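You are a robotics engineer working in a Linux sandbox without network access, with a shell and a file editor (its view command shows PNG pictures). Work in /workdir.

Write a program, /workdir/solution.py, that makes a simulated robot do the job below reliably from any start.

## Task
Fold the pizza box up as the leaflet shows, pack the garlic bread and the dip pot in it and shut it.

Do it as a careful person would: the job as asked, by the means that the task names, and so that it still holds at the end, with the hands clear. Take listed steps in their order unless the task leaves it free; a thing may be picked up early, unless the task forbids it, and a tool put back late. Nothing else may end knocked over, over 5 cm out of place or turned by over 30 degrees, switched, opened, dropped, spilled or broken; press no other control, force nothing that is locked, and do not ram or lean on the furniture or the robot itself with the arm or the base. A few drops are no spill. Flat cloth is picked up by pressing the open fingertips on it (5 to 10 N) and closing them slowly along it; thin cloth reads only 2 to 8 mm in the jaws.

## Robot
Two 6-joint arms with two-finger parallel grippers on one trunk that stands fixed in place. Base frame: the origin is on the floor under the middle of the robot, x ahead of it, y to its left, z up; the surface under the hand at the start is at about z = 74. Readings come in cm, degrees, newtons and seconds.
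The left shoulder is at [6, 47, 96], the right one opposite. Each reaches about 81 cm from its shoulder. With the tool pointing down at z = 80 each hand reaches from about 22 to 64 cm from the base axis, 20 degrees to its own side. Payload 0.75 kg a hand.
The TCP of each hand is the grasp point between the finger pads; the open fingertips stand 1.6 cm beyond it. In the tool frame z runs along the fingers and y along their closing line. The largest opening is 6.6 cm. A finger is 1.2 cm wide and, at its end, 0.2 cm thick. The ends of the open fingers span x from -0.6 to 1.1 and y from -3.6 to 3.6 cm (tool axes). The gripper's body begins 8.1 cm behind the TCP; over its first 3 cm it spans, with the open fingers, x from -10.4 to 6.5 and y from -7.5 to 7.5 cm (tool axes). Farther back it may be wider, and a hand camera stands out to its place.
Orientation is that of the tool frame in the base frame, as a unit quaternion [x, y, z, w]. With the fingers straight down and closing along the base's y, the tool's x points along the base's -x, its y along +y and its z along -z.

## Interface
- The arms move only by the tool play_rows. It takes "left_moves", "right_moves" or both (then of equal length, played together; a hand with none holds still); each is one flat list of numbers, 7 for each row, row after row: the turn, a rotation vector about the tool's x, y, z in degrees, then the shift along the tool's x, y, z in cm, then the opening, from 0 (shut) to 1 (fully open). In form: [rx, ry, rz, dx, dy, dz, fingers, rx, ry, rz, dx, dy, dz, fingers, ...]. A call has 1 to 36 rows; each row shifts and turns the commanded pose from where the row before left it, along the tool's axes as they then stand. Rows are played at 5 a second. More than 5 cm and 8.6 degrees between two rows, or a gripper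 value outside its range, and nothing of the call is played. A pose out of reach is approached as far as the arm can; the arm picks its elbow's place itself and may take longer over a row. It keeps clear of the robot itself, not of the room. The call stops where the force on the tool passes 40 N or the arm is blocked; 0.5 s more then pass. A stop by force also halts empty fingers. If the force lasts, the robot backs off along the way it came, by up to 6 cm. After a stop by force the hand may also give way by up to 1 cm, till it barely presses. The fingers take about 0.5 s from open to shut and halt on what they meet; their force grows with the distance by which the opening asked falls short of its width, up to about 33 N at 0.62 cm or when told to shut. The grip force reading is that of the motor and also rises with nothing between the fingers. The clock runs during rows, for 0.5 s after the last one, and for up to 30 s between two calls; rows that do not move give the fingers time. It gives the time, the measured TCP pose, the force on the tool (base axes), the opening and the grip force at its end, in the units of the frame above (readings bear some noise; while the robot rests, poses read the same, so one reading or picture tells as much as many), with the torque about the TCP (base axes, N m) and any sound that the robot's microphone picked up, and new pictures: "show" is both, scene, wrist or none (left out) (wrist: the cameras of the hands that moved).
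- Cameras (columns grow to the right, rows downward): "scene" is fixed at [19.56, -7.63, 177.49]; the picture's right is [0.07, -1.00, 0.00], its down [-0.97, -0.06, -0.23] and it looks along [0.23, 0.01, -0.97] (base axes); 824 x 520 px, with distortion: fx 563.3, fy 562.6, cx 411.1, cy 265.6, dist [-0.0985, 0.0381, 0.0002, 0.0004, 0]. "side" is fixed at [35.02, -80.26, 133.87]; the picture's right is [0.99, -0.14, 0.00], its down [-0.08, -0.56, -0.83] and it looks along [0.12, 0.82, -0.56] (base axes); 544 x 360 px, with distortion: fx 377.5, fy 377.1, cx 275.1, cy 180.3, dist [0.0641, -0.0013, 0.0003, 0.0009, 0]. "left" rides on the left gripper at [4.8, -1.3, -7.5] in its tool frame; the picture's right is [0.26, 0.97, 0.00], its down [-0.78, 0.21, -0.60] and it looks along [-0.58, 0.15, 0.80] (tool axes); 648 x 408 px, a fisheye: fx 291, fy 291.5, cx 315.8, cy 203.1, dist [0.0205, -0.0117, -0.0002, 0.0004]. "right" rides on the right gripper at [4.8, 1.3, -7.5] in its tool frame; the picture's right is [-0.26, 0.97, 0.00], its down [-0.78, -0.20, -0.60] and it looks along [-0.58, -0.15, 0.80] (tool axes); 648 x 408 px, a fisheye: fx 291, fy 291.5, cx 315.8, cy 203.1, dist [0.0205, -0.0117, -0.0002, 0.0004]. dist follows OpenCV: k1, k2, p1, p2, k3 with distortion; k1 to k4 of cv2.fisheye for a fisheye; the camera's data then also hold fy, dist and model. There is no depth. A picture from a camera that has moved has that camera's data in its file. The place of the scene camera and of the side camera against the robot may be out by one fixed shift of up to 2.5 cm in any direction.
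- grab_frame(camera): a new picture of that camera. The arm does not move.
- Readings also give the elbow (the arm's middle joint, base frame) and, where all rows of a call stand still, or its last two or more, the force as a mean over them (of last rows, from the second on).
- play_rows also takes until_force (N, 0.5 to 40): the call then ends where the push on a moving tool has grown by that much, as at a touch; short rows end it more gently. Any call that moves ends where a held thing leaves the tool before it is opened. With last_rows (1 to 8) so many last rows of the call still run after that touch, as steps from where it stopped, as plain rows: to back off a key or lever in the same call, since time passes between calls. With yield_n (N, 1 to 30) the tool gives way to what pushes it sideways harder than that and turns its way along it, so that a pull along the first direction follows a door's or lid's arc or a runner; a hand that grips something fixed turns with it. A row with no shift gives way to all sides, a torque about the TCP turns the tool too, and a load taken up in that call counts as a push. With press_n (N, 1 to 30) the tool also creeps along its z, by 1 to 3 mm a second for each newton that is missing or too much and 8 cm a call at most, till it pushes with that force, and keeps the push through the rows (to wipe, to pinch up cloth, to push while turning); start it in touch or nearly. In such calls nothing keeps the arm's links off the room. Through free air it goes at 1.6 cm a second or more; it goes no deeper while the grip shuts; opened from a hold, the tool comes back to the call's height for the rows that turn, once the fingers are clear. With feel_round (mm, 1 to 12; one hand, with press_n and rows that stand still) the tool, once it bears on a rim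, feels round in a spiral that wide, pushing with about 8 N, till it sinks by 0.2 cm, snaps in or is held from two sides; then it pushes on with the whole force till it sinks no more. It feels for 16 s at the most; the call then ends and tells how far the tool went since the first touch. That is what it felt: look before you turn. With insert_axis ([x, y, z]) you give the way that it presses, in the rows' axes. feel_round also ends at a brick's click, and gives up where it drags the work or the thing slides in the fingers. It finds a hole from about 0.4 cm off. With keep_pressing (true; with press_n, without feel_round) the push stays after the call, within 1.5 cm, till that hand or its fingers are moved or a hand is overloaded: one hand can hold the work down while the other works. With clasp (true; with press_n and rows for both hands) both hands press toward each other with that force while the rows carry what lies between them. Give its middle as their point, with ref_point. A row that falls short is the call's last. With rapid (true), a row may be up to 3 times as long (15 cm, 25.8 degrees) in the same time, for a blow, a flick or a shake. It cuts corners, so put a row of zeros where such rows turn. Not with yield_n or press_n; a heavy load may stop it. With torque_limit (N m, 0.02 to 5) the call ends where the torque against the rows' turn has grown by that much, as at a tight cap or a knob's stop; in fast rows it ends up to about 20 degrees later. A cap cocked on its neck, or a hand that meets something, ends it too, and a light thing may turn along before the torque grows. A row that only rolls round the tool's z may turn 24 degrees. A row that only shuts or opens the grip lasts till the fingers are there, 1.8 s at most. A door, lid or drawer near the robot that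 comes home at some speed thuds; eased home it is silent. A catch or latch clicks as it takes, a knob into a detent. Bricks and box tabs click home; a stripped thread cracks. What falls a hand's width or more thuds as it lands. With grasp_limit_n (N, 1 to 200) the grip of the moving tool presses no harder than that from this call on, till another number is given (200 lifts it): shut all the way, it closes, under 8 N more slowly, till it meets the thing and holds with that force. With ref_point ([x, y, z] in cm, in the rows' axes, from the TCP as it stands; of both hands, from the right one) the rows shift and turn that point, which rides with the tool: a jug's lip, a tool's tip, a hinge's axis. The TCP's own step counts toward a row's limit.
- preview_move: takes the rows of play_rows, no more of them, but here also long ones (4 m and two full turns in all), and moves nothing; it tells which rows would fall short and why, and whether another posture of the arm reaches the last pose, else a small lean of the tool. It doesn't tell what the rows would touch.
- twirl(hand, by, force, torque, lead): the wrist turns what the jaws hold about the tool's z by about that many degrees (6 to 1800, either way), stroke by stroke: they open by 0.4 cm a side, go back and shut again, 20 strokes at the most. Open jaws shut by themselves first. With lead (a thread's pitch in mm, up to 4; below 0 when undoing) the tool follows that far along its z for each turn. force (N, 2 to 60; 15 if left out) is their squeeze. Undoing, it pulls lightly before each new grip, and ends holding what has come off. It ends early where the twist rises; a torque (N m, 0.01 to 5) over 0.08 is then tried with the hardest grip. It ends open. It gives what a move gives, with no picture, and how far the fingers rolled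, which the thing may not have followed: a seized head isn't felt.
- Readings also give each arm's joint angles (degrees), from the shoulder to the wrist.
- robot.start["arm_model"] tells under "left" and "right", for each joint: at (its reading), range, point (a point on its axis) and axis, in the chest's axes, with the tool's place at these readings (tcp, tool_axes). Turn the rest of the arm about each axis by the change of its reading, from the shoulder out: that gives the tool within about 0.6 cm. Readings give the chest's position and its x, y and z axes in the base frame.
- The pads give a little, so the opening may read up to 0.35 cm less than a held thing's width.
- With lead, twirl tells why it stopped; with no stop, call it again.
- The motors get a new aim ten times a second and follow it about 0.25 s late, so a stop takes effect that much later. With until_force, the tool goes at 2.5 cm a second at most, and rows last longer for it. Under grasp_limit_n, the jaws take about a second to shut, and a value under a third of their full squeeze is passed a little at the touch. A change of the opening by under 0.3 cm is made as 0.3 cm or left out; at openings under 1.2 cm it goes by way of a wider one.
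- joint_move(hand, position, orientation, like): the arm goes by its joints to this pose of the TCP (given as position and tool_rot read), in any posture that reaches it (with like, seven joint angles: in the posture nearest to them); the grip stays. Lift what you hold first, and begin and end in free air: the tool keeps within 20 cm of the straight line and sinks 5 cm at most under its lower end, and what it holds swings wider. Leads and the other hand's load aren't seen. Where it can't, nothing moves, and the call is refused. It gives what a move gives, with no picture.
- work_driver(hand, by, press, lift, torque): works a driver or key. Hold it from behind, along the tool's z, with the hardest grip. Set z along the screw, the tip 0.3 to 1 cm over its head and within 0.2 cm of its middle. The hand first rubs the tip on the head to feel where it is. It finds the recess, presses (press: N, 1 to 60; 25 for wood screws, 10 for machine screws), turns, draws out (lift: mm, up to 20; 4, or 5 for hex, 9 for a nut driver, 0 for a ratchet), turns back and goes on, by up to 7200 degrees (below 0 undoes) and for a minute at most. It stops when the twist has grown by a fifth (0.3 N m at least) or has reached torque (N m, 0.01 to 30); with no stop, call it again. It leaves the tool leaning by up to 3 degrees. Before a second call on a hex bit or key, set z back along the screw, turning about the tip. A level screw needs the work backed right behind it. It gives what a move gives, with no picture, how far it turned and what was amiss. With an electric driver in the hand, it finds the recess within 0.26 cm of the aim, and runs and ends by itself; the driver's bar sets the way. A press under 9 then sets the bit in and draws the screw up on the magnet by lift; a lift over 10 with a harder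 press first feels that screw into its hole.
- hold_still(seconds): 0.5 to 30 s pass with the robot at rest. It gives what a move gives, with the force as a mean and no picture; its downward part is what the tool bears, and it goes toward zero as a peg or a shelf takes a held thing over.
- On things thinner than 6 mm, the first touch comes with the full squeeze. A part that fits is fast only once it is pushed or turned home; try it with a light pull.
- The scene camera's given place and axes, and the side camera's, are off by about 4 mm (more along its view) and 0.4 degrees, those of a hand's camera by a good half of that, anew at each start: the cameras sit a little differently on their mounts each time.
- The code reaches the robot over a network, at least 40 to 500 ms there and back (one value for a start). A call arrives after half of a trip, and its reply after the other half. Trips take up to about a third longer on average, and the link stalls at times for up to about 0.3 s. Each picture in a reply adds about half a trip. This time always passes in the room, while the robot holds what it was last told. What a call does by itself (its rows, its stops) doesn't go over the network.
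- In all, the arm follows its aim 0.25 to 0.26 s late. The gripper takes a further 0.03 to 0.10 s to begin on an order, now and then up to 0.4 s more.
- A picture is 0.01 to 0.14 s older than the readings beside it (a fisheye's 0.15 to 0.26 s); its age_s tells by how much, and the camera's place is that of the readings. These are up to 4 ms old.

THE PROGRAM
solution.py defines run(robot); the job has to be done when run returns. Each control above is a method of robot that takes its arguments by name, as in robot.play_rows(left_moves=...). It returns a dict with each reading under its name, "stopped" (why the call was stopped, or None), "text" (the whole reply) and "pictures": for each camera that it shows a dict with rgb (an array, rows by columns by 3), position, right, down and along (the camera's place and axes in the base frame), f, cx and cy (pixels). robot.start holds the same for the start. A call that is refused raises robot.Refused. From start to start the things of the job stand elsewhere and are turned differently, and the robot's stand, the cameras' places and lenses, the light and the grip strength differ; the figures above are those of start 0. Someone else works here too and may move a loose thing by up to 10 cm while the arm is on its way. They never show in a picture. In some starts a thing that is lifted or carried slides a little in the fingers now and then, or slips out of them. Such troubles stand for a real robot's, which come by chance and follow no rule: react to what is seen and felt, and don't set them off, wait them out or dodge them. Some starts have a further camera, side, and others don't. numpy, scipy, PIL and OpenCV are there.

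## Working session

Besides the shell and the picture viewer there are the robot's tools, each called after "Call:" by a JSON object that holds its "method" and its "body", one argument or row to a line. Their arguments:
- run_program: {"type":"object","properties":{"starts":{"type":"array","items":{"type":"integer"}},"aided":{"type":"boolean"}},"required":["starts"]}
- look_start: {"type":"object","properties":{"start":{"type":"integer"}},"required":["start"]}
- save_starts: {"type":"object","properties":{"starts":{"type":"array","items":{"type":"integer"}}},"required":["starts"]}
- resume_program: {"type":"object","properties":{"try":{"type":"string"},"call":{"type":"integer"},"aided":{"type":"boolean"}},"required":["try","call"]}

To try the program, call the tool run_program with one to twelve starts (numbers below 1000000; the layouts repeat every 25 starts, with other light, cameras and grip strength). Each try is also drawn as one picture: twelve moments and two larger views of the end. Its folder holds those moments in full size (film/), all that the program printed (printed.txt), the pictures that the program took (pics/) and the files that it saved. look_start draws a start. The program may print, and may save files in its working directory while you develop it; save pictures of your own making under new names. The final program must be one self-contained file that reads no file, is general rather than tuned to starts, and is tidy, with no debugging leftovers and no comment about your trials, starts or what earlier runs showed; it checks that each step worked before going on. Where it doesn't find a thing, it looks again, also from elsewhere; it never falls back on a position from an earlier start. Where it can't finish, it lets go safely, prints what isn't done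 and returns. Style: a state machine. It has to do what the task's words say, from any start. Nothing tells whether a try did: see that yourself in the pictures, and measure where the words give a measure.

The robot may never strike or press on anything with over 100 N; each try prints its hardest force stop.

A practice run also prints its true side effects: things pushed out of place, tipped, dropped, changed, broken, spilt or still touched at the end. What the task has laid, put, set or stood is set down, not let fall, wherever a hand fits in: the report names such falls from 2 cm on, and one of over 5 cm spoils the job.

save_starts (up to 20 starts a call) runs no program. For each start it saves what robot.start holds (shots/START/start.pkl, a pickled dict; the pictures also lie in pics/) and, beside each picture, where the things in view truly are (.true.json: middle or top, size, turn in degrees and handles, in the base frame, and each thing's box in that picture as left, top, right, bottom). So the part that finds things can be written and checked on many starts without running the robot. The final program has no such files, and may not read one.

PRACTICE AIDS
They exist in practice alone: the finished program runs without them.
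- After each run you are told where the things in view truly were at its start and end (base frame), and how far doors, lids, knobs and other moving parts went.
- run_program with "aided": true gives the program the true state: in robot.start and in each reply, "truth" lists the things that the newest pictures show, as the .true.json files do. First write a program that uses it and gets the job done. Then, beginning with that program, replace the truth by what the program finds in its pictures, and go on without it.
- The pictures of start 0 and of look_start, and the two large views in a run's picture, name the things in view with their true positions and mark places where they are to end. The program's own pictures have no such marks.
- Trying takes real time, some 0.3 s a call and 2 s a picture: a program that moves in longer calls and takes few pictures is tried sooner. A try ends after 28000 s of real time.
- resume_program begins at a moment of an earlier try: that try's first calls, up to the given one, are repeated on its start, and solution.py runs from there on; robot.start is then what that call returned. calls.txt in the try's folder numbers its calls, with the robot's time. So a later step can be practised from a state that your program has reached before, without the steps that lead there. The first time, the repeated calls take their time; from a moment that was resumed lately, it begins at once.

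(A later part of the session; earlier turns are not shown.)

Call:
{"method": "resume_program", "body": {
  "try": "033_start1",
  "call": 75,
  "aided": true
}}

```text
start 1: the program crashed; ended at 125 s after 22 calls; force stops 1, the hardest at 40 N; side effects: pizza box left side is still touched; picture: runs/037_start1/film.png
truly, at the start (base frame, cm): pizza box middle [38.6, -1.4, 74.1], turned 7.0 degrees; garlic bread middle [56.6, 39.3, 75.2], turned 115.0 degrees; pizza box inside top [38.5, -1.2, 74.3], turned 7.0 degrees; dip pot middle [41.4, -38.5, 75.1], turned 73.0 degrees; pizza box back wall middle [37.0, 10.6, 74.1], turned to -0.0 degrees (shut 90.0, open 0.0); pizza box left back ear middle [25.5, 9.0, 74.1], turned to 0.0 degrees (shut 90.0, open 0.0); pizza box lid middle [35.5, 22.1, 74.1], turned to 0.0 degrees (shut 90.0, open 0.0); pizza box left lid wing middle [24.9, 21.1, 74.1], turned to 0.0 degrees (shut 90.0, open 0.0); pizza box right back ear middle [48.5, 12.1, 74.1], turned to 0.0 degrees (shut 90.0, open 0.0); pizza box left side middle [27.0, -2.9, 74.1], turned to 0.0 degrees (shut 90.0, open 0.0); pizza box left front ear middle [28.7, -15.1, 74.1], turned to -0.0 degrees (shut 90.0, open 0.0); pizza box right lid wing middle [46.0, 23.8, 74.1], turned to 0.0 degrees (shut 90.0, open 0.0); pizza box front wall middle [40.1, -13.4, 74.1], turned to -0.0 degrees (shut 90.0, open 0.0); pizza box wall top middle [40.5, -16.2, 74.1], turned to -0.0 degrees (shut 90.0, open 0.0); pizza box inner wall middle [40.9, -18.9, 74.1], turned to 0.0 degrees (shut 90.0, open 0.0); pizza box right side middle [50.1, 0.1, 74.1], turned to 0.0 degrees (shut 90.0, open 0.0)
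truly, at the end (base frame, cm): pizza box middle [40.2, -6.8, 74.1], turned -21.0 degrees; garlic bread middle [56.6, 39.3, 75.2], turned 115.0 degrees; pizza box inside top [40.3, -6.6, 74.3], turned -21.0 degrees; dip pot middle [41.4, -38.5, 75.1], turned 73.0 degrees; pizza box left side middle [29.3, -2.6, 74.2], turned to 0.1 degrees (shut 90.0, open 0.0); pizza box left back ear middle [33.7, 8.6, 74.2], turned to 0.1 degrees (shut 90.0, open 0.0); pizza box front wall middle [35.9, -18.1, 74.2], turned to 0.1 degrees (shut 90.0, open 0.0); pizza box right side middle [51.0, -10.9, 74.2], turned to 0.0 degrees (shut 90.0, open 0.0); pizza box wall top middle [34.9, -20.7, 74.2], turned to -0.0 degrees (shut 90.0, open 0.0); pizza box back wall middle [44.5, 4.5, 74.2], turned to 0.0 degrees (shut 90.0, open 0.0); pizza box left front ear middle [25.0, -14.1, 74.2], turned to 0.1 degrees (shut 90.0, open 0.0); pizza box inner wall middle [33.9, -23.3, 74.2], turned to -0.0 degrees (shut 90.0, open 0.0); pizza box right front ear middle [46.7, -22.4, 74.2], turned to 0.1 degrees (shut 90.0, open 0.0); pizza box right back ear middle [55.3, 0.4, 74.2], turned to 0.1 degrees (shut 90.0, open 0.0); pizza box left lid wing middle [38.9, 19.5, 74.2], turned to 0.1 degrees (shut 90.0, open 0.0); pizza box lid middle [48.7, 15.4, 74.2], turned to -0.0 degrees (shut 90.0, open 0.0)
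truly, parts that move: pizza box back wall turns from 90 (shut) to 0 (open) degrees: -0 at the start, -0 to -0 on the way, 0 at the end; pizza box left back ear turns from 90 (shut) to 0 (open) degrees: 0 at the start, 0 to 0.1 on the way, 0.1 at the end; pizza box lid turns from 90 (shut) to 0 (open) degrees: 0 at the start, 0 to 0 on the way, -0 at the end; pizza box left lid wing turns from 90 (shut) to 0 (open) degrees: 0 at the start, 0 to 0.1 on the way, 0.1 at the end; pizza box right back ear turns from 90 (shut) to 0 (open) degrees: 0 at the start, 0 to 0.1 on the way, 0.1 at the end; pizza box left side turns from 90 (shut) to 0 (open) degrees: 0 at the start, 0 to 11.9 on the way, 0.1 at the end; pizza box left front ear turns from 90 (shut) to 0 (open) degrees: -0 at the start, -0 to 0.1 on the way, 0.1 at the end; pizza box right lid wing turns from 90 (shut) to 0 (open) degrees: 0 at the start, 0 to 0 on the way, 0 at the end
   TEXT 97 stops so far: 1, the hardest at 40 N
   TEXT 97 stopped in row 8 (right hand): the force on the tool passed its limit at 40 N (the readings are from after the stop); the commanded pose is now the measured one
stopped: stopped in row 8 (right hand): the force on the tool passed its limit at 40 N (the readings are from after the stop); the commanded pose is now the measured one
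Traceback (most recent call last):
  File "solution.py", line 670, in run
    d.go(P_,P(L+.6,0),P(L+.6,0,-2*Z),P(L,0,-Z),P(L,0,-Z-5*N),P(L,0,-press*Z-8*N),P(L,0,-press*Z-push*N),step=.3)
    ~~~~^^^^^^^^^^^^^^^^^^^^^^^^^^^^^^^^^^^^^^^^^^^^^^^^^^^^^^^^^^^^^^^^^^^^^^^^^^^^^^^^^^^^^^^^^^^^^^^^^^^^^^^^
  File "solution.py", line 632, in go
    if not s.rig.move({arm:list(poses)},**k): raise Failed('stopped')
                                              ^^^^^^^^^^^^^^^^^^^^^^^
<run_path>.Failed: stopped
```

```bash
cd /workdir && ls && ls src dev runs | head -150
```

```text
__pycache__
common.py
dev
fit9.pkl
m1.png
mk.sh
o1.py
off.py
pics
runs
shots
solution.py
src
start0
dev:
a3.py
a4.py
a5.py
e1.py
e2.py
e3.py
e4.py
e5.py
e6.py
f0.py
f1.py
fit0.py
g0.py
lib.py
tools.py
x1.py
x2.py
x3.py
x4.py
x5.py
x6.py

runs:
003_start0
004_start0
005_start0
006_start0
007_start0
008_start0
009_start1
009_start8
010_start9
011_start1
012_start1
013_start1
014_start1
015_start1
016_start8
017_start8
018_start8
019_start8
020_start8
021_start8
022_start8
023_start8
024_start8
025_start8
026_start8
027_start8
028_start1
029_start1
030_start1
031_start1
032_start1
033_start1
034_start1
035_start1
036_start1
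037_start1

src:
a_geom.py
b_arm.py
c_see.py
```

```bash
cd /workdir && cat src/a_geom.py src/b_arm.py
```

```text
"""Folds the pizza box, packs the garlic bread and the dip pot in it and shuts it.

Lengths are in cm, angles in degrees, forces in N.
"""
import re

import cv2
import numpy as np
from scipy.ndimage import map_coordinates
from scipy.optimize import least_squares
from scipy.spatial.transform import Rotation

X, Y, Z = np.eye(3)
HANDS = ("left", "right")
TABLE = 74.0
OPENING = 6.6
TIP = np.array([0.36, 0.0, 1.69])    # middle of the fingers' ends, in tool axes
TIP_HALF_WIDTH = 0.52


class Failed(Exception):
    """A step could not be done."""


# ---------------------------------------------------------------- geometry

def unit(v):
    v = np.asarray(v, float)
    return v / np.linalg.norm(v)


def cross(a, b):
    return np.array([a[1] * b[2] - a[2] * b[1], a[2] * b[0] - a[0] * b[2], a[0] * b[1] - a[1] * b[0]])


def turn(vector):
    """Rotation matrix of a rotation vector."""
    return cv2.Rodrigues(np.radians(np.asarray(vector, float)))[0]


def turn_vector(matrix):
    return np.degrees(Rotation.from_matrix(matrix).as_rotvec())


def sin(angle):
    return np.sin(np.radians(angle))


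def cos(angle):
    return np.cos(np.radians(angle))


def tool_axes(z, x):
    """Tool orientation with the fingers along z and the hand camera towards x."""
    z = unit(z)
    x = unit(x - np.dot(x, z) * z)
    return np.stack([x, cross(z, x), z], 1)


DOWN = tool_axes(-Z, -X)


# ---------------------------------------------------------------- arms

JOINTS = [0, 1, 3, 4, 5, 6]                                   # the entries of a joint reading that move
STIFFNESS = np.radians([500.0, 170.0, 330.0, 70.0, 90.0, 30.0])   # N m per degree
FRICTION = np.array([0.15, 0.43, 0.40, 0.20, 0.30, 0.24])     # lag of an unloaded joint
FRICTION_PER_LOAD = np.array([0.0, 0.09, 0.0, 0.0, 0.0, 0.0])
SAG_PER_LOAD = np.array([0.0, -0.18, -0.11, -1.0, -0.4, 0.0])


class Kinematics:
    def __init__(self, model, chest):
        self.zero = np.array(model["at"])[JOINTS]
        self.points = np.array(model["point"])[JOINTS] + chest
        self.axes = np.array([unit(model["axis"][j]) for j in JOINTS])
        self.limits = np.array(model["range"])[JOINTS]
        self.tcp = np.array(model["tcp"]) + chest
        self.tool = Rotation.from_matrix(np.array(model["tool_axes"]).T).as_matrix()

    def chain(self, q):
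        """TCP, tool axes, and a point and the axis of each joint."""
        R, t, points, axes = np.eye(3), np.zeros(3), [], []
        for axis, point, change in zip(self.axes, self.points, q - self.zero):
            points.append(R @ point + t)
            axes.append(R @ axis)
            S = turn(axis * change)
            t, R = t + R @ (point - S @ point), R @ S
        return R @ self.tcp + t, R @ self.tool, np.array(points), np.array(axes)

    def pose(self, q):
        return self.chain(q)[:2]

    def solve(self, p, R, q):
        """Joint angles near q for a TCP pose, or None."""
        for _ in range(40):
            at, S, points, axes = self.chain(q)
            error = np.r_[p - at, 20 * np.radians(turn_vector(R @ S.T))]
            if np.linalg.norm(error) < 0.003:
                inside = np.all((q > self.limits[:, 0] + 1) & (q < self.limits[:, 1] - 1))
                return q if inside else None
            J = np.c_[np.cross(axes, at - points), 20 * axes].T
            step = np.degrees(np.linalg.solve(J.T @ J + 0.05 * np.eye(6), J.T @ error))
            q = q + step * min(1.0, 15 / np.abs(step).max())
        return None

    def torques(self, q, force):
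        """Joint torques of the arm's own weight, and those that give a force at the fingertips."""
        p, R, points, axes = self.chain(q)
        masses = (((points[1] + points[2]) / 2, 7.8, 2), ((points[2] + points[4]) / 2, 6.9, 3), (p - 11 * R[:, 2], 8.8, 6))
        weight = np.zeros(6)
        for place, newtons, carried in masses:
            weight[:carried] -= newtons * np.cross(axes, place - points)[:carried, 2] / 100
        return weight, np.cross(axes, p + R @ TIP - points) @ force / 100


class Pose:
    """A goal of a hand: where the middle of the fingertips is, the tool axes, the opening and the push."""

    def __init__(self, tip, R, width, force=(0, 0, 0)):
        self.tip, self.R, self.width, self.force = np.asarray(tip, float), R, width, np.asarray(force, float)

    def but(self, by=(0, 0, 0), **changes):
        fields = dict(tip=self.tip + by, R=self.R, width=self.width, force=self.force)
        return Pose(**{**fields, **changes})

    def towards(self, other, t):
        R = self.R @ turn(t * turn_vector(self.R.T @ other.R))
        return Pose(self.tip + t * (other.tip - self.tip), R, self.width + t * (other.width - self.width),
                    self.force + t * (other.force - self.force))


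class Arm:
    """One arm: takes true fingertip poses and makes up for joint offsets, sag and friction."""

    def __init__(self, name, start):
        self.name = name
        self.side = 1 if name == "left" else -1
        self.kin = Kinematics(start["arm_model"][name], np.array(start["chest position"]))
        self.offset = np.zeros(6)        # true joint angles less their readings
        self.trim = np.zeros((2, 6))     # learnt extra lag, running backwards and forwards
        self.way = np.ones(6)
        self.read(start)
        self.rest()

    def read(self, reply):
        self.q = np.array(reply[self.name + "_joint angles"])[JOINTS]
        self.width = reply[self.name + "_gripper_width"]
        self.reading = (np.array(reply[self.name + "_position"]),
                        Rotation.from_quat(reply[self.name + "_tool_rot"]).as_matrix())

    def rest(self):
        """Take the present place as goal and command."""
        self.command, self.aim, self.sent, self.goal = self.reading, self.q, self.q, self.now()

    def now(self):
        p, R = self.kin.pose(self.q + self.offset)
        return Pose(p + R @ TIP, R, self.width)

    def joints_for(self, pose, near):
        q = self.kin.solve(pose.tip - pose.R @ TIP, pose.R, near + self.offset)
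        return None if q is None else q - self.offset

    def lag(self, q, way, force):
        """How far the command must lead. Under a hard push friction is left out: it would trip the force stop."""
        weight, push = self.kin.torques(q, force)
        friction = (FRICTION + FRICTION_PER_LOAD * np.abs(weight)) * way + (self.trim[1] - self.trim[0]) * way / 2
        share = np.clip((12 - np.linalg.norm(force)) / 6, 0, 1)
        return share * friction + SAG_PER_LOAD * weight + self.trim.mean(0) + push / STIFFNESS

    def path(self, waypoints, step, swing):
        poses, last = [], self.goal
        for goal in waypoints:
            size = max(np.linalg.norm(goal.tip - last.tip) / step, np.linalg.norm(turn_vector(last.R.T @ goal.R)) / swing)
            n = max(1, int(np.ceil(size - 1e-6)))
            poses += [last.towards(goal, (i + 1) / n) for i in range(n)]
            last = goal
        return poses

    def plan(self, poses):
        """For each pose: itself, its joint angles, the joints' directions and the angles to ask for."""
        rows, q, way, turned_at = [], self.aim, self.way, self.aim
        for pose in poses:
            q = self.joints_for(pose, q)
            if q is None:
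                raise Failed(f"the {self.name} hand does not reach {np.round(pose.tip, 1)}")
            way = np.where((q - turned_at) * way < -0.08, -way, way)
            turned_at = np.where((q - turned_at) * way > 0, q, turned_at)
            rows.append((pose, q, way, q + self.lag(q, way, pose.force)))
        return rows

    def learn(self, before):
        """After a move through free air: note how far each joint that moved has lagged."""
        moved = (self.q - before) * self.way > 0.25
        surprise = np.clip(self.sent - self.q - self.lag(self.aim, self.way, np.zeros(3)), -0.8, 0.8)
        gain = np.array([0.5, 0.8, 0.7, 0.4, 0.4, 0.4])
        for row, sign in enumerate((-1, 1)):
            self.trim[row] += moved * gain * surprise * np.where(self.way == sign, 1.0, 0.3)


class Rig:
    """Both arms and the cameras."""

    def __init__(self, robot):
        self.robot = robot
        self.arms = {name: Arm(name, robot.start) for name in HANDS}
        self.cameras = list(robot.start["pictures"])
        self.heard = ""

    def take(self, reply):
        for arm in self.arms.values():
            arm.read(reply)
        self.heard += reply["text"]
        return reply

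    def jump(self, arm, pose):
        """Go by the joints; this also tells the exact commanded pose."""
        p = pose.tip - pose.R @ TIP
        self.take(self.robot.joint_move(hand=arm.name, position=p.tolist(),
                                        orientation=Rotation.from_matrix(pose.R).as_quat().tolist()))
        arm.rest()
        arm.command, arm.goal.width = (p, pose.R), arm.width

    def move(self, paths, step=3.5, swing=7.5, free=False, **options):
        """Play the waypoints of one or both arms together. False if the robot stopped on the way."""
        plans = {arm: arm.plan(arm.path(way, step, swing)) for arm, way in paths.items()}
        return self.play(plans, free, options)

    def play(self, plans, free, options):
        count = max(len(plan) for plan in plans.values())
        rows, commands = [], {arm: arm.command for arm in plans}
        for i in range(count):
            steps = {arm: plan[min(i, len(plan) - 1)] for arm, plan in plans.items()}
            ends = {arm: arm.kin.pose(step[3]) for arm, step in steps.items()}
            shifts = {arm: ends[arm][0] - commands[arm][0] for arm in plans}
            turns = {arm: turn_vector(commands[arm][1].T @ ends[arm][1]) for arm in plans}
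            parts = 1 + int(max(max(np.linalg.norm(shifts[a]) / 4.9, np.linalg.norm(turns[a]) / 8.5) for a in plans))
            for _ in range(parts):
                row = {}
                for arm, step in steps.items():
                    p, R = commands[arm]
                    opening = min(1.0, max(0.0, step[0].width / OPENING))
                    commands[arm] = (p + shifts[arm] / parts, R @ turn(turns[arm] / parts))
                    row[arm] = ([*(turns[arm] / parts), *(R.T @ shifts[arm] / parts), opening], step, commands[arm])
                rows.append(row)
        before = {arm: arm.q for arm in plans}
        for first in range(0, len(rows), 36):
            chunk = rows[first:first + 36]
            moves = {arm.name + "_moves": [float(v) for row in chunk for v in row[arm][0]] for arm in plans}
            reply = self.take(self.robot.play_rows(**moves, **options))
            stop = reply["stopped"] and re.search(r"row (\d+)", reply["stopped"])
            last = chunk[min(int(stop.group(1)), len(chunk)) - 1] if stop else chunk[-1]
            for arm in plans:
                (arm.goal, arm.aim, arm.way, arm.sent), arm.command = last[arm][1:]
            if reply["stopped"] or "out of reach" in reply["text"]:
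                self.stopped(reply["stopped"] or "out of reach", plans)
                return False
        if free:
            for arm in plans:
                arm.learn(before[arm])
        return True

    def stopped(self, why, arms):
        print("stopped:", why)
        if "reach" in why:
            raise Failed(why)
        for arm in arms:
            width = arm.goal.width
            arm.rest()
            arm.goal.width = width

    def settle(self, *arms, within=0.12):
        """In free air: correct what is left of the error."""
        for _ in range(3):
            plans = {}
            for arm in arms:
                if np.linalg.norm(arm.now().tip - arm.goal.tip) > within:
                    error = arm.aim - arm.q
                    way = np.where(np.abs(error) > 0.11, np.sign(error), arm.way)
                    sent = np.where(way == arm.way, arm.sent + error * (error * way > 0.06), arm.aim + arm.lag(arm.aim, way, np.zeros(3)))
                    plans[arm] = [(arm.goal, arm.aim, way, sent)]
            if not plans:
                break
            self.play(plans, True, {})

    def picture(self, camera):
        picture = self.robot.grab_frame(camera=camera)["pictures"][camera]
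        return View(camera, picture, self.arms.get(camera))
```

```bash
cd /workdir && cat src/c_see.py; cat dev/tools.py dev/g0.py; cat mk.sh
```

```text
# ---------------------------------------------------------------- cameras

class Camera:
    def __init__(self, data, position, axes):
        self.data, self.position, self.axes = data, position, axes

    def moved(self, shift, rotation):
        return Camera(self.data, self.position + shift, turn(rotation) @ self.axes)

    def project(self, points):
        """Pixels of points; those behind the camera land far outside the picture."""
        local = (points - self.position) @ self.axes
        x, y, z = local[..., 0], local[..., 1], local[..., 2]
        k = self.data["dist"]
        if self.data["model"] == "fisheye":
            r = np.hypot(x, y) + 1e-9
            t = np.minimum(np.arctan2(r, z), 1.6)
            s = t * t
            scale = t * (1 + s * (k[0] + s * (k[1] + s * (k[2] + s * k[3])))) / r
            a, b = x * scale, y * scale
        else:
            x, y = np.clip(x / np.maximum(z, 1e-3), -1.4, 1.4), np.clip(y / np.maximum(z, 1e-3), -1.4, 1.4)
            s = x * x + y * y
            scale = 1 + s * (k[0] + s * (k[1] + s * k[4]))
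            a = x * scale + 2 * k[2] * x * y + k[3] * (s + 2 * x * x)
            b = y * scale + k[2] * (s + 2 * y * y) + 2 * k[3] * x * y
        return np.stack([self.data["f"] * a + self.data["cx"], self.data["fy"] * b + self.data["cy"]], -1)

    def normals(self, points, tangents, outwards):
        """Pixels of points on edges, and the edges' outward normals in the picture."""
        at = self.project(points)
        t = self.project(points + 0.05 * tangents) - at
        n = np.c_[t[:, 1], -t[:, 0]] / (np.linalg.norm(t, axis=1)[:, None] + 1e-9)
        return at, n * np.where(((self.project(points + 0.05 * outwards) - at) * n).sum(1) < 0, -1, 1)[:, None]


def sample(image, pixels, outside=0.0):
    return map_coordinates(image, [pixels[..., 1], pixels[..., 0]], order=1, cval=outside)


def peaks(response, offsets):
    """Place and height of the highest point of each row, and whether it lies inside the row."""
    i, j = np.arange(len(response)), response.argmax(1)
    k = np.clip(j, 1, response.shape[1] - 2)
    a, b, c = response[i, k - 1], response[i, k], response[i, k + 1]
    fine = np.clip(0.5 * (a - c) / (a - 2 * b + c - 1e-9), -0.5, 0.5)
    return offsets[k] + fine * (offsets[1] - offsets[0]), b, j == k


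class View:
    """A picture with the pose that the robot gives for it."""

    def __init__(self, name, picture, arm):
        self.name, self.arm, self.rgb = name, arm, picture["rgb"]
        data = {key: picture[key] for key in ("f", "fy", "cx", "cy", "dist", "model")}
        axes = np.stack([picture["right"], picture["down"], picture["along"]], 1)
        self.given = Camera(data, np.array(picture["position"], float), Rotation.from_matrix(axes).as_matrix())
        if arm:
            self.q, self.width = arm.q, arm.width
            p, R = arm.kin.pose(arm.q)
            self.mount = Camera(data, (self.given.position - p) @ R, R.T @ self.given.axes)
        self.smooth = cv2.GaussianBlur(self.rgb.astype(np.float32), (0, 0), 0.8)
        self.balance(np.ones(3))

    def balance(self, grey):
        """Brightness and brownness of each pixel, given the colour of something grey."""
        self.colour = self.smooth * (grey.mean() / grey).astype(np.float32)
        self.light = self.colour.sum(2)
        self.brown = (self.colour[..., 0] - self.colour[..., 2]) / (self.light + 20)

    def camera(self, error):
        """The true camera; error is its shift and turn, followed for a hand camera by the joint offsets."""
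        if not self.arm:
            return self.given.moved(error[:3], error[3:6])
        p, R = self.arm.kin.pose(self.q + error[6:])
        mount = self.mount.moved(error[:3], error[3:6])
        return Camera(mount.data, p + R @ mount.position, R @ mount.axes)

    def table_colour(self, camera, centre):
        """Median colour of the bare table round a place."""
        x, y = np.meshgrid(np.arange(-10, 22, 1.0), np.arange(-45, 45, 1.0))
        pixels = camera.project(np.stack([centre[0] + x, centre[1] + y, np.full(x.shape, TABLE)], -1).reshape(-1, 3))
        colours = np.stack([sample(self.smooth[..., c], pixels) for c in range(3)], 1)
        light = colours.sum(1)
        if np.count_nonzero(light > 30) < 100:
            return None
        colours = colours[light > 0.55 * np.percentile(light[light > 30], 80)]
        warmth = (colours[:, 0] - colours[:, 2]) / colours.sum(1)
        return np.median(colours[warmth < np.percentile(warmth, 10) + 0.04], 0)


# ---------------------------------------------------------------- the flat blank and calibration

CARD = 0.3
HALF_OUTLINE = [(0, -19.97), (3.3, -19.97), (3.4, -20.27), (6.9, -20.27), (7.0, -19.97), (8.65, -19.97), (8.8, -15.3),
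                (9.4, -15.35), (13.0, -15.35), (13.85, -13.5), (14.04, -9.3), (14.04, 9.3), (13.85, 13.1), (13.0, 14.95),
                (9.4, 14.95), (9.0, 15.2), (10.9, 16.3), (12.84, 19.7), (12.84, 30.65), (8.8, 32.25), (8.75, 32.87),
                (8.14, 32.87), (7.24, 37.02), (0, 37.02)]
OUTLINE = np.array(HALF_OUTLINE + [(-u, v) for u, v in HALF_OUTLINE[::-1]], float)


def edge_points(polygon, spacing):
    """Points along the longer edges of an anticlockwise polygon, with their outward normals."""
    points, normals = [], []
    for a, b in zip(polygon, np.roll(polygon, -1, 0)):
        length = np.linalg.norm(b - a)
        if length > 1.5:
            d = (b - a) / length
            for s in np.arange(0.4, length - 0.39, spacing):
                points.append([*(a + s * d), 0])
                normals.append([d[1], -d[0], 0])
    return np.array(points), np.array(normals)


OUTLINE_POINTS, OUTLINE_NORMALS = edge_points(OUTLINE, 0.6)


def on_table(place, points):
    """Points of the blank in the base frame; place is its x, y and turn."""
    return points @ turn(Z * place[2]).T + [place[0], place[1], TABLE]


def table_map(view, camera, layer, cell, height=TABLE + CARD):
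    """A layer of a picture laid on the table top. Rows run along x from 0, columns along y from -80."""
    x, y = np.meshgrid(np.arange(0, 90, cell), np.arange(-80, 80, cell), indexing="ij")
    pixels = camera.project(np.stack([x, y, np.full(x.shape, height)], -1)).astype(np.float32)
    return cv2.remap(layer, pixels[..., 0], pixels[..., 1], cv2.INTER_LINEAR)


def match_blank(view, camera, turns, near=None):
    """Where the blank's shape fits the brown of a picture best: its place and the fit."""
    cell, half = 0.5, 84
    lit = view.light > 0.4 * np.percentile(view.light, 75)
    evidence = table_map(view, camera, (np.clip((view.brown - 0.1) / 0.06, -1, 1) * lit).astype(np.float32), cell)
    evidence = np.pad(evidence, half)
    if near is not None:
        i, j = int(near[0] / cell), int((near[1] + 80) / cell)
        corner = np.maximum([i - 10, j - 10], 0)
        evidence = evidence[corner[0]:i + 11 + 2 * half, corner[1]:j + 11 + 2 * half]
    else:
        corner = np.zeros(2)
    best = (-np.inf, None)
    for angle in turns:
        shape = np.zeros((2 * half + 1, 2 * half + 1), np.uint8)
        corners = OUTLINE @ turn(Z * angle)[:2, :2].T / cell + half
        cv2.fillPoly(shape, [np.round(corners[:, ::-1] * 16).astype(np.int32)], 1, shift=4)
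        pattern = 2.0 * shape.astype(np.float32) - cv2.dilate(shape, np.ones((11, 11), np.uint8))
        _, score, _, (j, i) = cv2.minMaxLoc(cv2.matchTemplate(evidence, pattern, cv2.TM_CCORR))
        if score / np.abs(pattern).sum() > best[0]:
            best = (score / np.abs(pattern).sum(), np.array([(i + corner[0]) * cell, (j + corner[1]) * cell - 80, angle]))
    return best[1], best[0]


def outline_edges(view, camera, place, reach):
    """Points of the blank's outline, with the pixels and normals of the edges found near them."""
    points, outwards = on_table(place, OUTLINE_POINTS), OUTLINE_NORMALS @ turn(Z * place[2]).T
    lift = np.outer(((camera.position - points) * outwards).sum(1) < 0, Z) * CARD
    at, n = camera.normals(points + lift, np.cross(Z, outwards), outwards)
    offsets = np.arange(-reach - 4, reach + 4.01, 0.5)
    line = at[:, None] + offsets[None, :, None] * n[:, None]
    brown, light = sample(view.brown, line), sample(view.light, line)
    response = brown[:, 5:-11] - brown[:, 11:-5]
    response[(light[:, 16:] < 0.55 * light[:, :-16]) | (brown[:, :-16] < 0.09)] = 0
    offset, height, inside = peaks(response, offsets[8:-8])
    good = inside & (height > 0.05)
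    return (OUTLINE_POINTS + lift)[good], (at + offset[:, None] * n)[good], n[good]


def edge_misfit(camera, points, pixels, normals):
    return ((camera.project(points) - pixels) * normals).sum(1)


def finger_outline(width):
    """Points, tangents and outward directions of the edges near the fingertips, in tool axes."""
    rows = []
    for s in (1, -1):
        for t in np.linspace(0.3, 2.0, 6):
            rows.append(([0.1 + 0.3 * t, s * width / 2, TIP[2]], X, Z))
            rows.append(([-0.16 - 0.2 * t, s * width / 2, 1.6 - t], [-0.2, 0, -1], -X))
            rows.append(([0.88 + 0.21 * t, s * (width / 2 + 0.15 + 0.41 * t), 1.6 - t], [0.21, s * 0.41, -1], X))
    return [np.array(column, float) for column in zip(*rows)]


def finger_edges(view, error, reach):
    points, tangents, outwards = finger_outline(view.width)
    at, n = view.mount.moved(error[:3], error[3:6]).normals(points, tangents, outwards)
    offsets = np.arange(-reach - 1, reach + 1.01, 0.25)
    light = sample(view.light, at[:, None] + offsets[None, :, None] * n[:, None])
    offset, height, good = peaks(light[:, 8:] - light[:, :-8], offsets[4:-4])
    good &= height > 25
    return points[good], (at + offset[:, None] * n)[good], n[good]


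def align_view(view, camera, place):
    """The outline's edges in one view, found by shifting and turning that view's camera alone."""
    seen, _ = match_blank(view, camera, place[2] + np.arange(-9, 9.1, 1.5), near=place)
    x = np.zeros(6)
    for reach in (16, 10, 6, 3):
        points, pixels, normals = outline_edges(view, camera.moved(x[:3], x[3:]), seen, reach)
        world = on_table(seen, points)
        x = least_squares(lambda x: np.r_[edge_misfit(camera.moved(x[:3], x[3:]), world, pixels, normals), x[:3], x[3:] / 3],
                          x, loss="cauchy", f_scale=max(0.7, reach / 6), max_nfev=15).x
    return points, pixels, normals


SPREAD = {"hand": np.r_[[0.25] * 3, [0.25] * 3, 0.6, 0.4, 0.4, 1.5, 0.8, 3.0], "fixed": np.r_[[1.5] * 3, [0.4] * 3]}


def calibrate(views, place):
    """Find the blank's place and each camera's errors together, from views of the flat blank.

    Returns the place, the errors by camera and the share of the edges that fit."""
    spread = {v.name: SPREAD["hand" if v.arm else "fixed"] for v in views}
    ends = np.cumsum([3] + [len(s) for s in spread.values()])
    slots = {name: slice(a, b) for name, a, b in zip(spread, ends, ends[1:])}
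    x = np.r_[place, np.zeros(ends[-1] - 3)]
    for reach in (None, 6, 3, 3):
        if reach:
            edges = [outline_edges(v, v.camera(x[slots[v.name]]), x[:3], reach) for v in views]
        else:
            edges = [align_view(v, v.camera(x[slots[v.name]]), place) for v in views]
        fingers = [(v, finger_edges(v, x[slots[v.name]], reach or 14)) for v in views if v.arm and v.width > 6]

        def misfit(x):
            parts = [edge_misfit(v.camera(x[slots[v.name]]), on_table(x[:3], e[0]), *e[1:]) for v, e in zip(views, edges)]
            parts += [edge_misfit(v.mount.moved(*x[slots[v.name]][:6].reshape(2, 3)), *e) for v, e in fingers]
            return np.concatenate(parts)

        def cost(x):
            e, scale = misfit(x), 1.0 if reach else 3.0
            soft = np.sign(e) * scale * np.sqrt(np.log1p((e / scale) ** 2))
            return np.r_[soft / 3, x[3:] / np.concatenate(list(spread.values()))]

        x = least_squares(cost, x, max_nfev=12).x
    return x[:3], {name: x[slot] for name, slot in slots.items()}, np.mean(np.abs(misfit(x)) < 1.2)


# ---- dev tools
import pickle, glob, time
np.set_printoptions(precision=2, suppress=True, linewidth=200)
class Spy:
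    def __init__(s,r): s.r=r; s.n=0; s.truth={t['name']:t for t in r.start.get('truth') or []}; s.Refused=r.Refused; s.start=r.start; s.pics=[]; s.time=0; s.tag=''
    def __getattr__(s,a):
        f=getattr(s.r,a)
        def call(**k):
            s.n+=1; r=f(**k); s.last=r if 'time' in r else s.__dict__.get('last'); s.time=r.get('time',s.time)
            s.truth.update({t['name']:t for t in r.get('truth') or []})
            for c,p in (r.get('pictures') or {}).items(): s.pics.append(dict(n=s.n,tag=s.tag,cam=c,pic=p,truth=dict(s.truth),r={k:v for k,v in (s.last or s.start).items() if k not in('pictures','truth','text','arm_model')}))
            for l in r['text'].split('\n'):
                if any(w in l for w in('sound','heard','click','thud')): print('   SOUND',s.n,l[:120])
                elif a!='preview_move' and not re.match(r'(time|left_|right_|left joints|right joints|taken|chest|picture|truth|$)',l) and l[:25] not in s.__dict__.setdefault('seen',set()): s.seen.add(l[:25]); print('   TEXT',s.n,l[:260])
            return r
        return call
SHORT={'left side':'Ls','right side':'Rs','left front ear':'Lfe','right front ear':'Rfe','left back ear':'Lbe','right back ear':'Rbe','front wall':'fw','wall top':'wt','inner wall':'iw','back wall':'bw','lid':'lid','left lid wing':'Lw','right lid wing':'Rw','lid flap':'fl'}
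def angles(spy):
    T=spy.truth
    if 'pizza box' not in T: return ''
    b=T['pizza box']
    return ' '.join(f"{v}={T['pizza box '+k]['now']:.0f}" for k,v in SHORT.items() if 'pizza box '+k in T and abs(T['pizza box '+k]['now'])>0.6)+f" box={b['centre']} {b['yaw']:.0f} t{b['tilt']}"
def _make(n): return object.__new__(globals()[n])
class Pk(pickle.Pickler):
    def persistent_id(s,o): return 'make' if o is _make else 'spy' if isinstance(o,Spy) else None
    def reducer_override(s,o):
        n=type(o).__name__
        if not isinstance(o,type) and globals().get(n) is type(o) and type(o).__module__==Spy.__module__: return _make,(n,),o.__dict__
        return NotImplemented
def ckpt(job,name):
    spy=job.rig.robot
    with open(f'ck_{name}.pkl','wb') as f: Pk(f).dump((spy.n,spy.truth,job))
    print('CKPT',name,spy.n)
def load(robot,run,name):
    spy=Spy(robot); u=pickle.Unpickler(open(glob.glob(f'/workdir/runs/{run}*/ck_{name}.pkl')[0],'rb'))
    class U(pickle.Unpickler):
        def persistent_load(s,i): return _make if i=='make' else spy
    spy.n,spy.truth,job=U(open(glob.glob(f'/workdir/runs/{run}*/ck_{name}.pkl')[0],'rb')).load(); return job
def dump(spy): pickle.dump(spy.pics,open('log.pkl','wb'))

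class J: pass
def finger(at,R,width,toward,force=(0,0,0),floor=True):
    """Pose whose finger on the side 'toward' has the lowest inner corner of its end at 'at'."""
    s=np.sign(R[:,1]@toward); x=-np.sign(R[2,0])*TIP_HALF_WIDTH*min(1,abs(R[2,0])/0.1)
    tip=at-R@[x,s*width/2,0]
    return Pose(tip+Z*max(0,-s*R[2,1]*0.2),R,width,force)

LOG=[]; _play=Rig.play
def _logged(s,plans,free,options):
    r=_play(s,plans,free,options); l=s.robot.last
    for a in plans: LOG.append(dict(n=s.robot.n,name=a.name,q=a.q,aim=a.aim,sent=a.sent,F=np.array(l[a.name+'_contact_force']),T=np.array(l[a.name+'_torque']),ask=a.goal.force,way=a.way,trim=a.trim.copy(),free=free,read=a.reading,cmd=a.command))
    return r
Rig.play=_logged
def dumplog(): pickle.dump(LOG,open('arm.pkl','wb'))
class Frame:
    def __init__(s,o,U,V): s.o,s.U,s.V=np.asarray(o,float),U,V; s.B=np.stack([U,V,Z],1)
    def at(s,u,v,w=0): return s.o+s.B@[u,v,w]
    def local(s,p): return (p-s.o)@s.B
def tan(a): return np.tan(np.radians(a))
def tframe(job):
    T=job.rig.robot.truth; b=T['pizza box']; c=np.array(b['centre'][:2]); yaw=b['yaw']
    V=turn(Z*yaw)[:,1]
    if 'pizza box lid' in T:
        d=unit(np.r_[np.array(T['pizza box lid']['centre'][:2])-c,0])
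        if d@V>0.9999 and abs(T['pizza box back wall']['now'])<20: V=d
    U=cross(V,Z); U=U*np.sign(U[0])
    return Frame(np.r_[c+job.place[:2]-job.t0[:2],TABLE],U,V)
def info(arm):
    p,R,pts,ax=arm.kin.chain(arm.q); return f"d{np.linalg.norm(p-20*R[:,2]-pts[1]):.0f} p{arm.q[4]:.0f}"
class Dev:
    def __init__(s,job):
        s.job=job; s.rig=job.rig; s.spy=job.rig.robot; s.look()
        s.B=s.rig.arms['left' if s.f.V[1]>0 else 'right']; s.A=s.rig.arms['right' if s.f.V[1]>0 else 'left']; s.m=s.B.side
    def look(s): s.f=tframe(s.job)
    def F(s,a): return 'F%.0f'%np.linalg.norm(s.spy.last[a.name+'_contact_force'])
    def err(s,a): return (a.now().tip-a.goal.tip)@s.f.B
    def st(s,tag,a): print(tag,s.err(a),s.F(a),info(a),angles(s.spy))
    def ang(s,k): return s.spy.truth['pizza box '+{v:k for k,v in SHORT.items()}[k]]['now']
    def LR(s,sd): return 'R' if sd*s.m>0 else 'L'
    def own(s,arm): return s.f.V if arm is s.B else -s.f.V
    def go(s,arm,*poses,**k):
        if not s.rig.move({arm:list(poses)},**k): raise Failed('stopped')
    def travel(s,arm,pose,height=8):
        g=arm.goal; top=TABLE+height
        s.go(arm,g.but(Z*max(0,top-g.tip[2]),force=0*Z),pose.but(Z*max(0,top-pose.tip[2])),pose,free=True)
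    def park(s,arm,height=12): s.travel(arm,Pose([34,arm.side*30,TABLE+height+2],DOWN,arm.goal.width),height)
    def hold(s,arm,u,v,lean=35,force=18,height=8,way=None):
        own=s.own(arm) if way is None else way; R=tool_axes(-Z-tan(lean)*own,own)
        p=Pose(s.f.at(u,v,CARD+TIP_HALF_WIDTH*sin(lean)),R,OPENING)
        s.travel(arm,p.but(0.8*Z),height); s.go(arm,p,p.but(force=-force*Z),step=.4)
    def pred(s,a):
        p,R,pts,ax=a.kin.chain(a.q); w,_=a.kin.torques(a.q,0*Z); J=np.c_[np.cross(ax,p-pts)/100,ax]
        return -np.linalg.solve(J,STIFFNESS*(a.sent-a.q-SAG_PER_LOAD*w-a.trim.mean(0)))[:3].round(0),np.round(s.spy.last[a.name+'_contact_force'])
    def slide(s,centre,yaw,vA=-4,vB=22,force=5,height=6):
        f=s.f; V=turn(Z*yaw*s.m)@Y*s.m; centre=np.r_[np.array(centre)*[1,s.m],TABLE]
        a=np.degrees(np.arctan2(cross(f.V,V)[2],f.V@V)); down={}; path={}; up={}
        for arm,v in ((s.A,vA),(s.B,vB)):
            def at(t,F):
                p=f.o+t*(centre-f.o)+turn(Z*a*t)@(v*f.V)+CARD*Z; r=(p-[6,47*arm.side,0])*[1,1,0]
                return Pose(p,tool_axes(-Z+tan(np.clip(np.linalg.norm(r)-46,0,22)*1.5)*unit(r),-X-.5*unit(r)),0.3,F)
            p=at(0,0*Z); g=arm.goal; down[arm]=[g.but(Z*max(0,TABLE+height-g.tip[2]),force=0*Z),p.but(Z*height),p.but(.8*Z)]
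            n=int(max(np.linalg.norm(centre-f.o)+abs(a)*.4,2)/1.5)+1
            path[arm]=[p,p.but(force=-force*Z)]+[at(t,-force*Z) for t in np.linspace(0,1,n+1)[1:]]+[at(1,0*Z),at(1,0*Z).but(1.5*Z)]
        s.rig.move(down,free=True); s.rig.move(path,step=2); s.look()
    def peg(s,arm,lean): return tool_axes(-Z-tan(lean)*s.own(arm),-s.f.U)
#!/bin/bash
cd /workdir; cat src/[a-c]_*.py dev/tools.py dev/e4.py "$@" > solution.py; python3 -m py_compile solution.py
```

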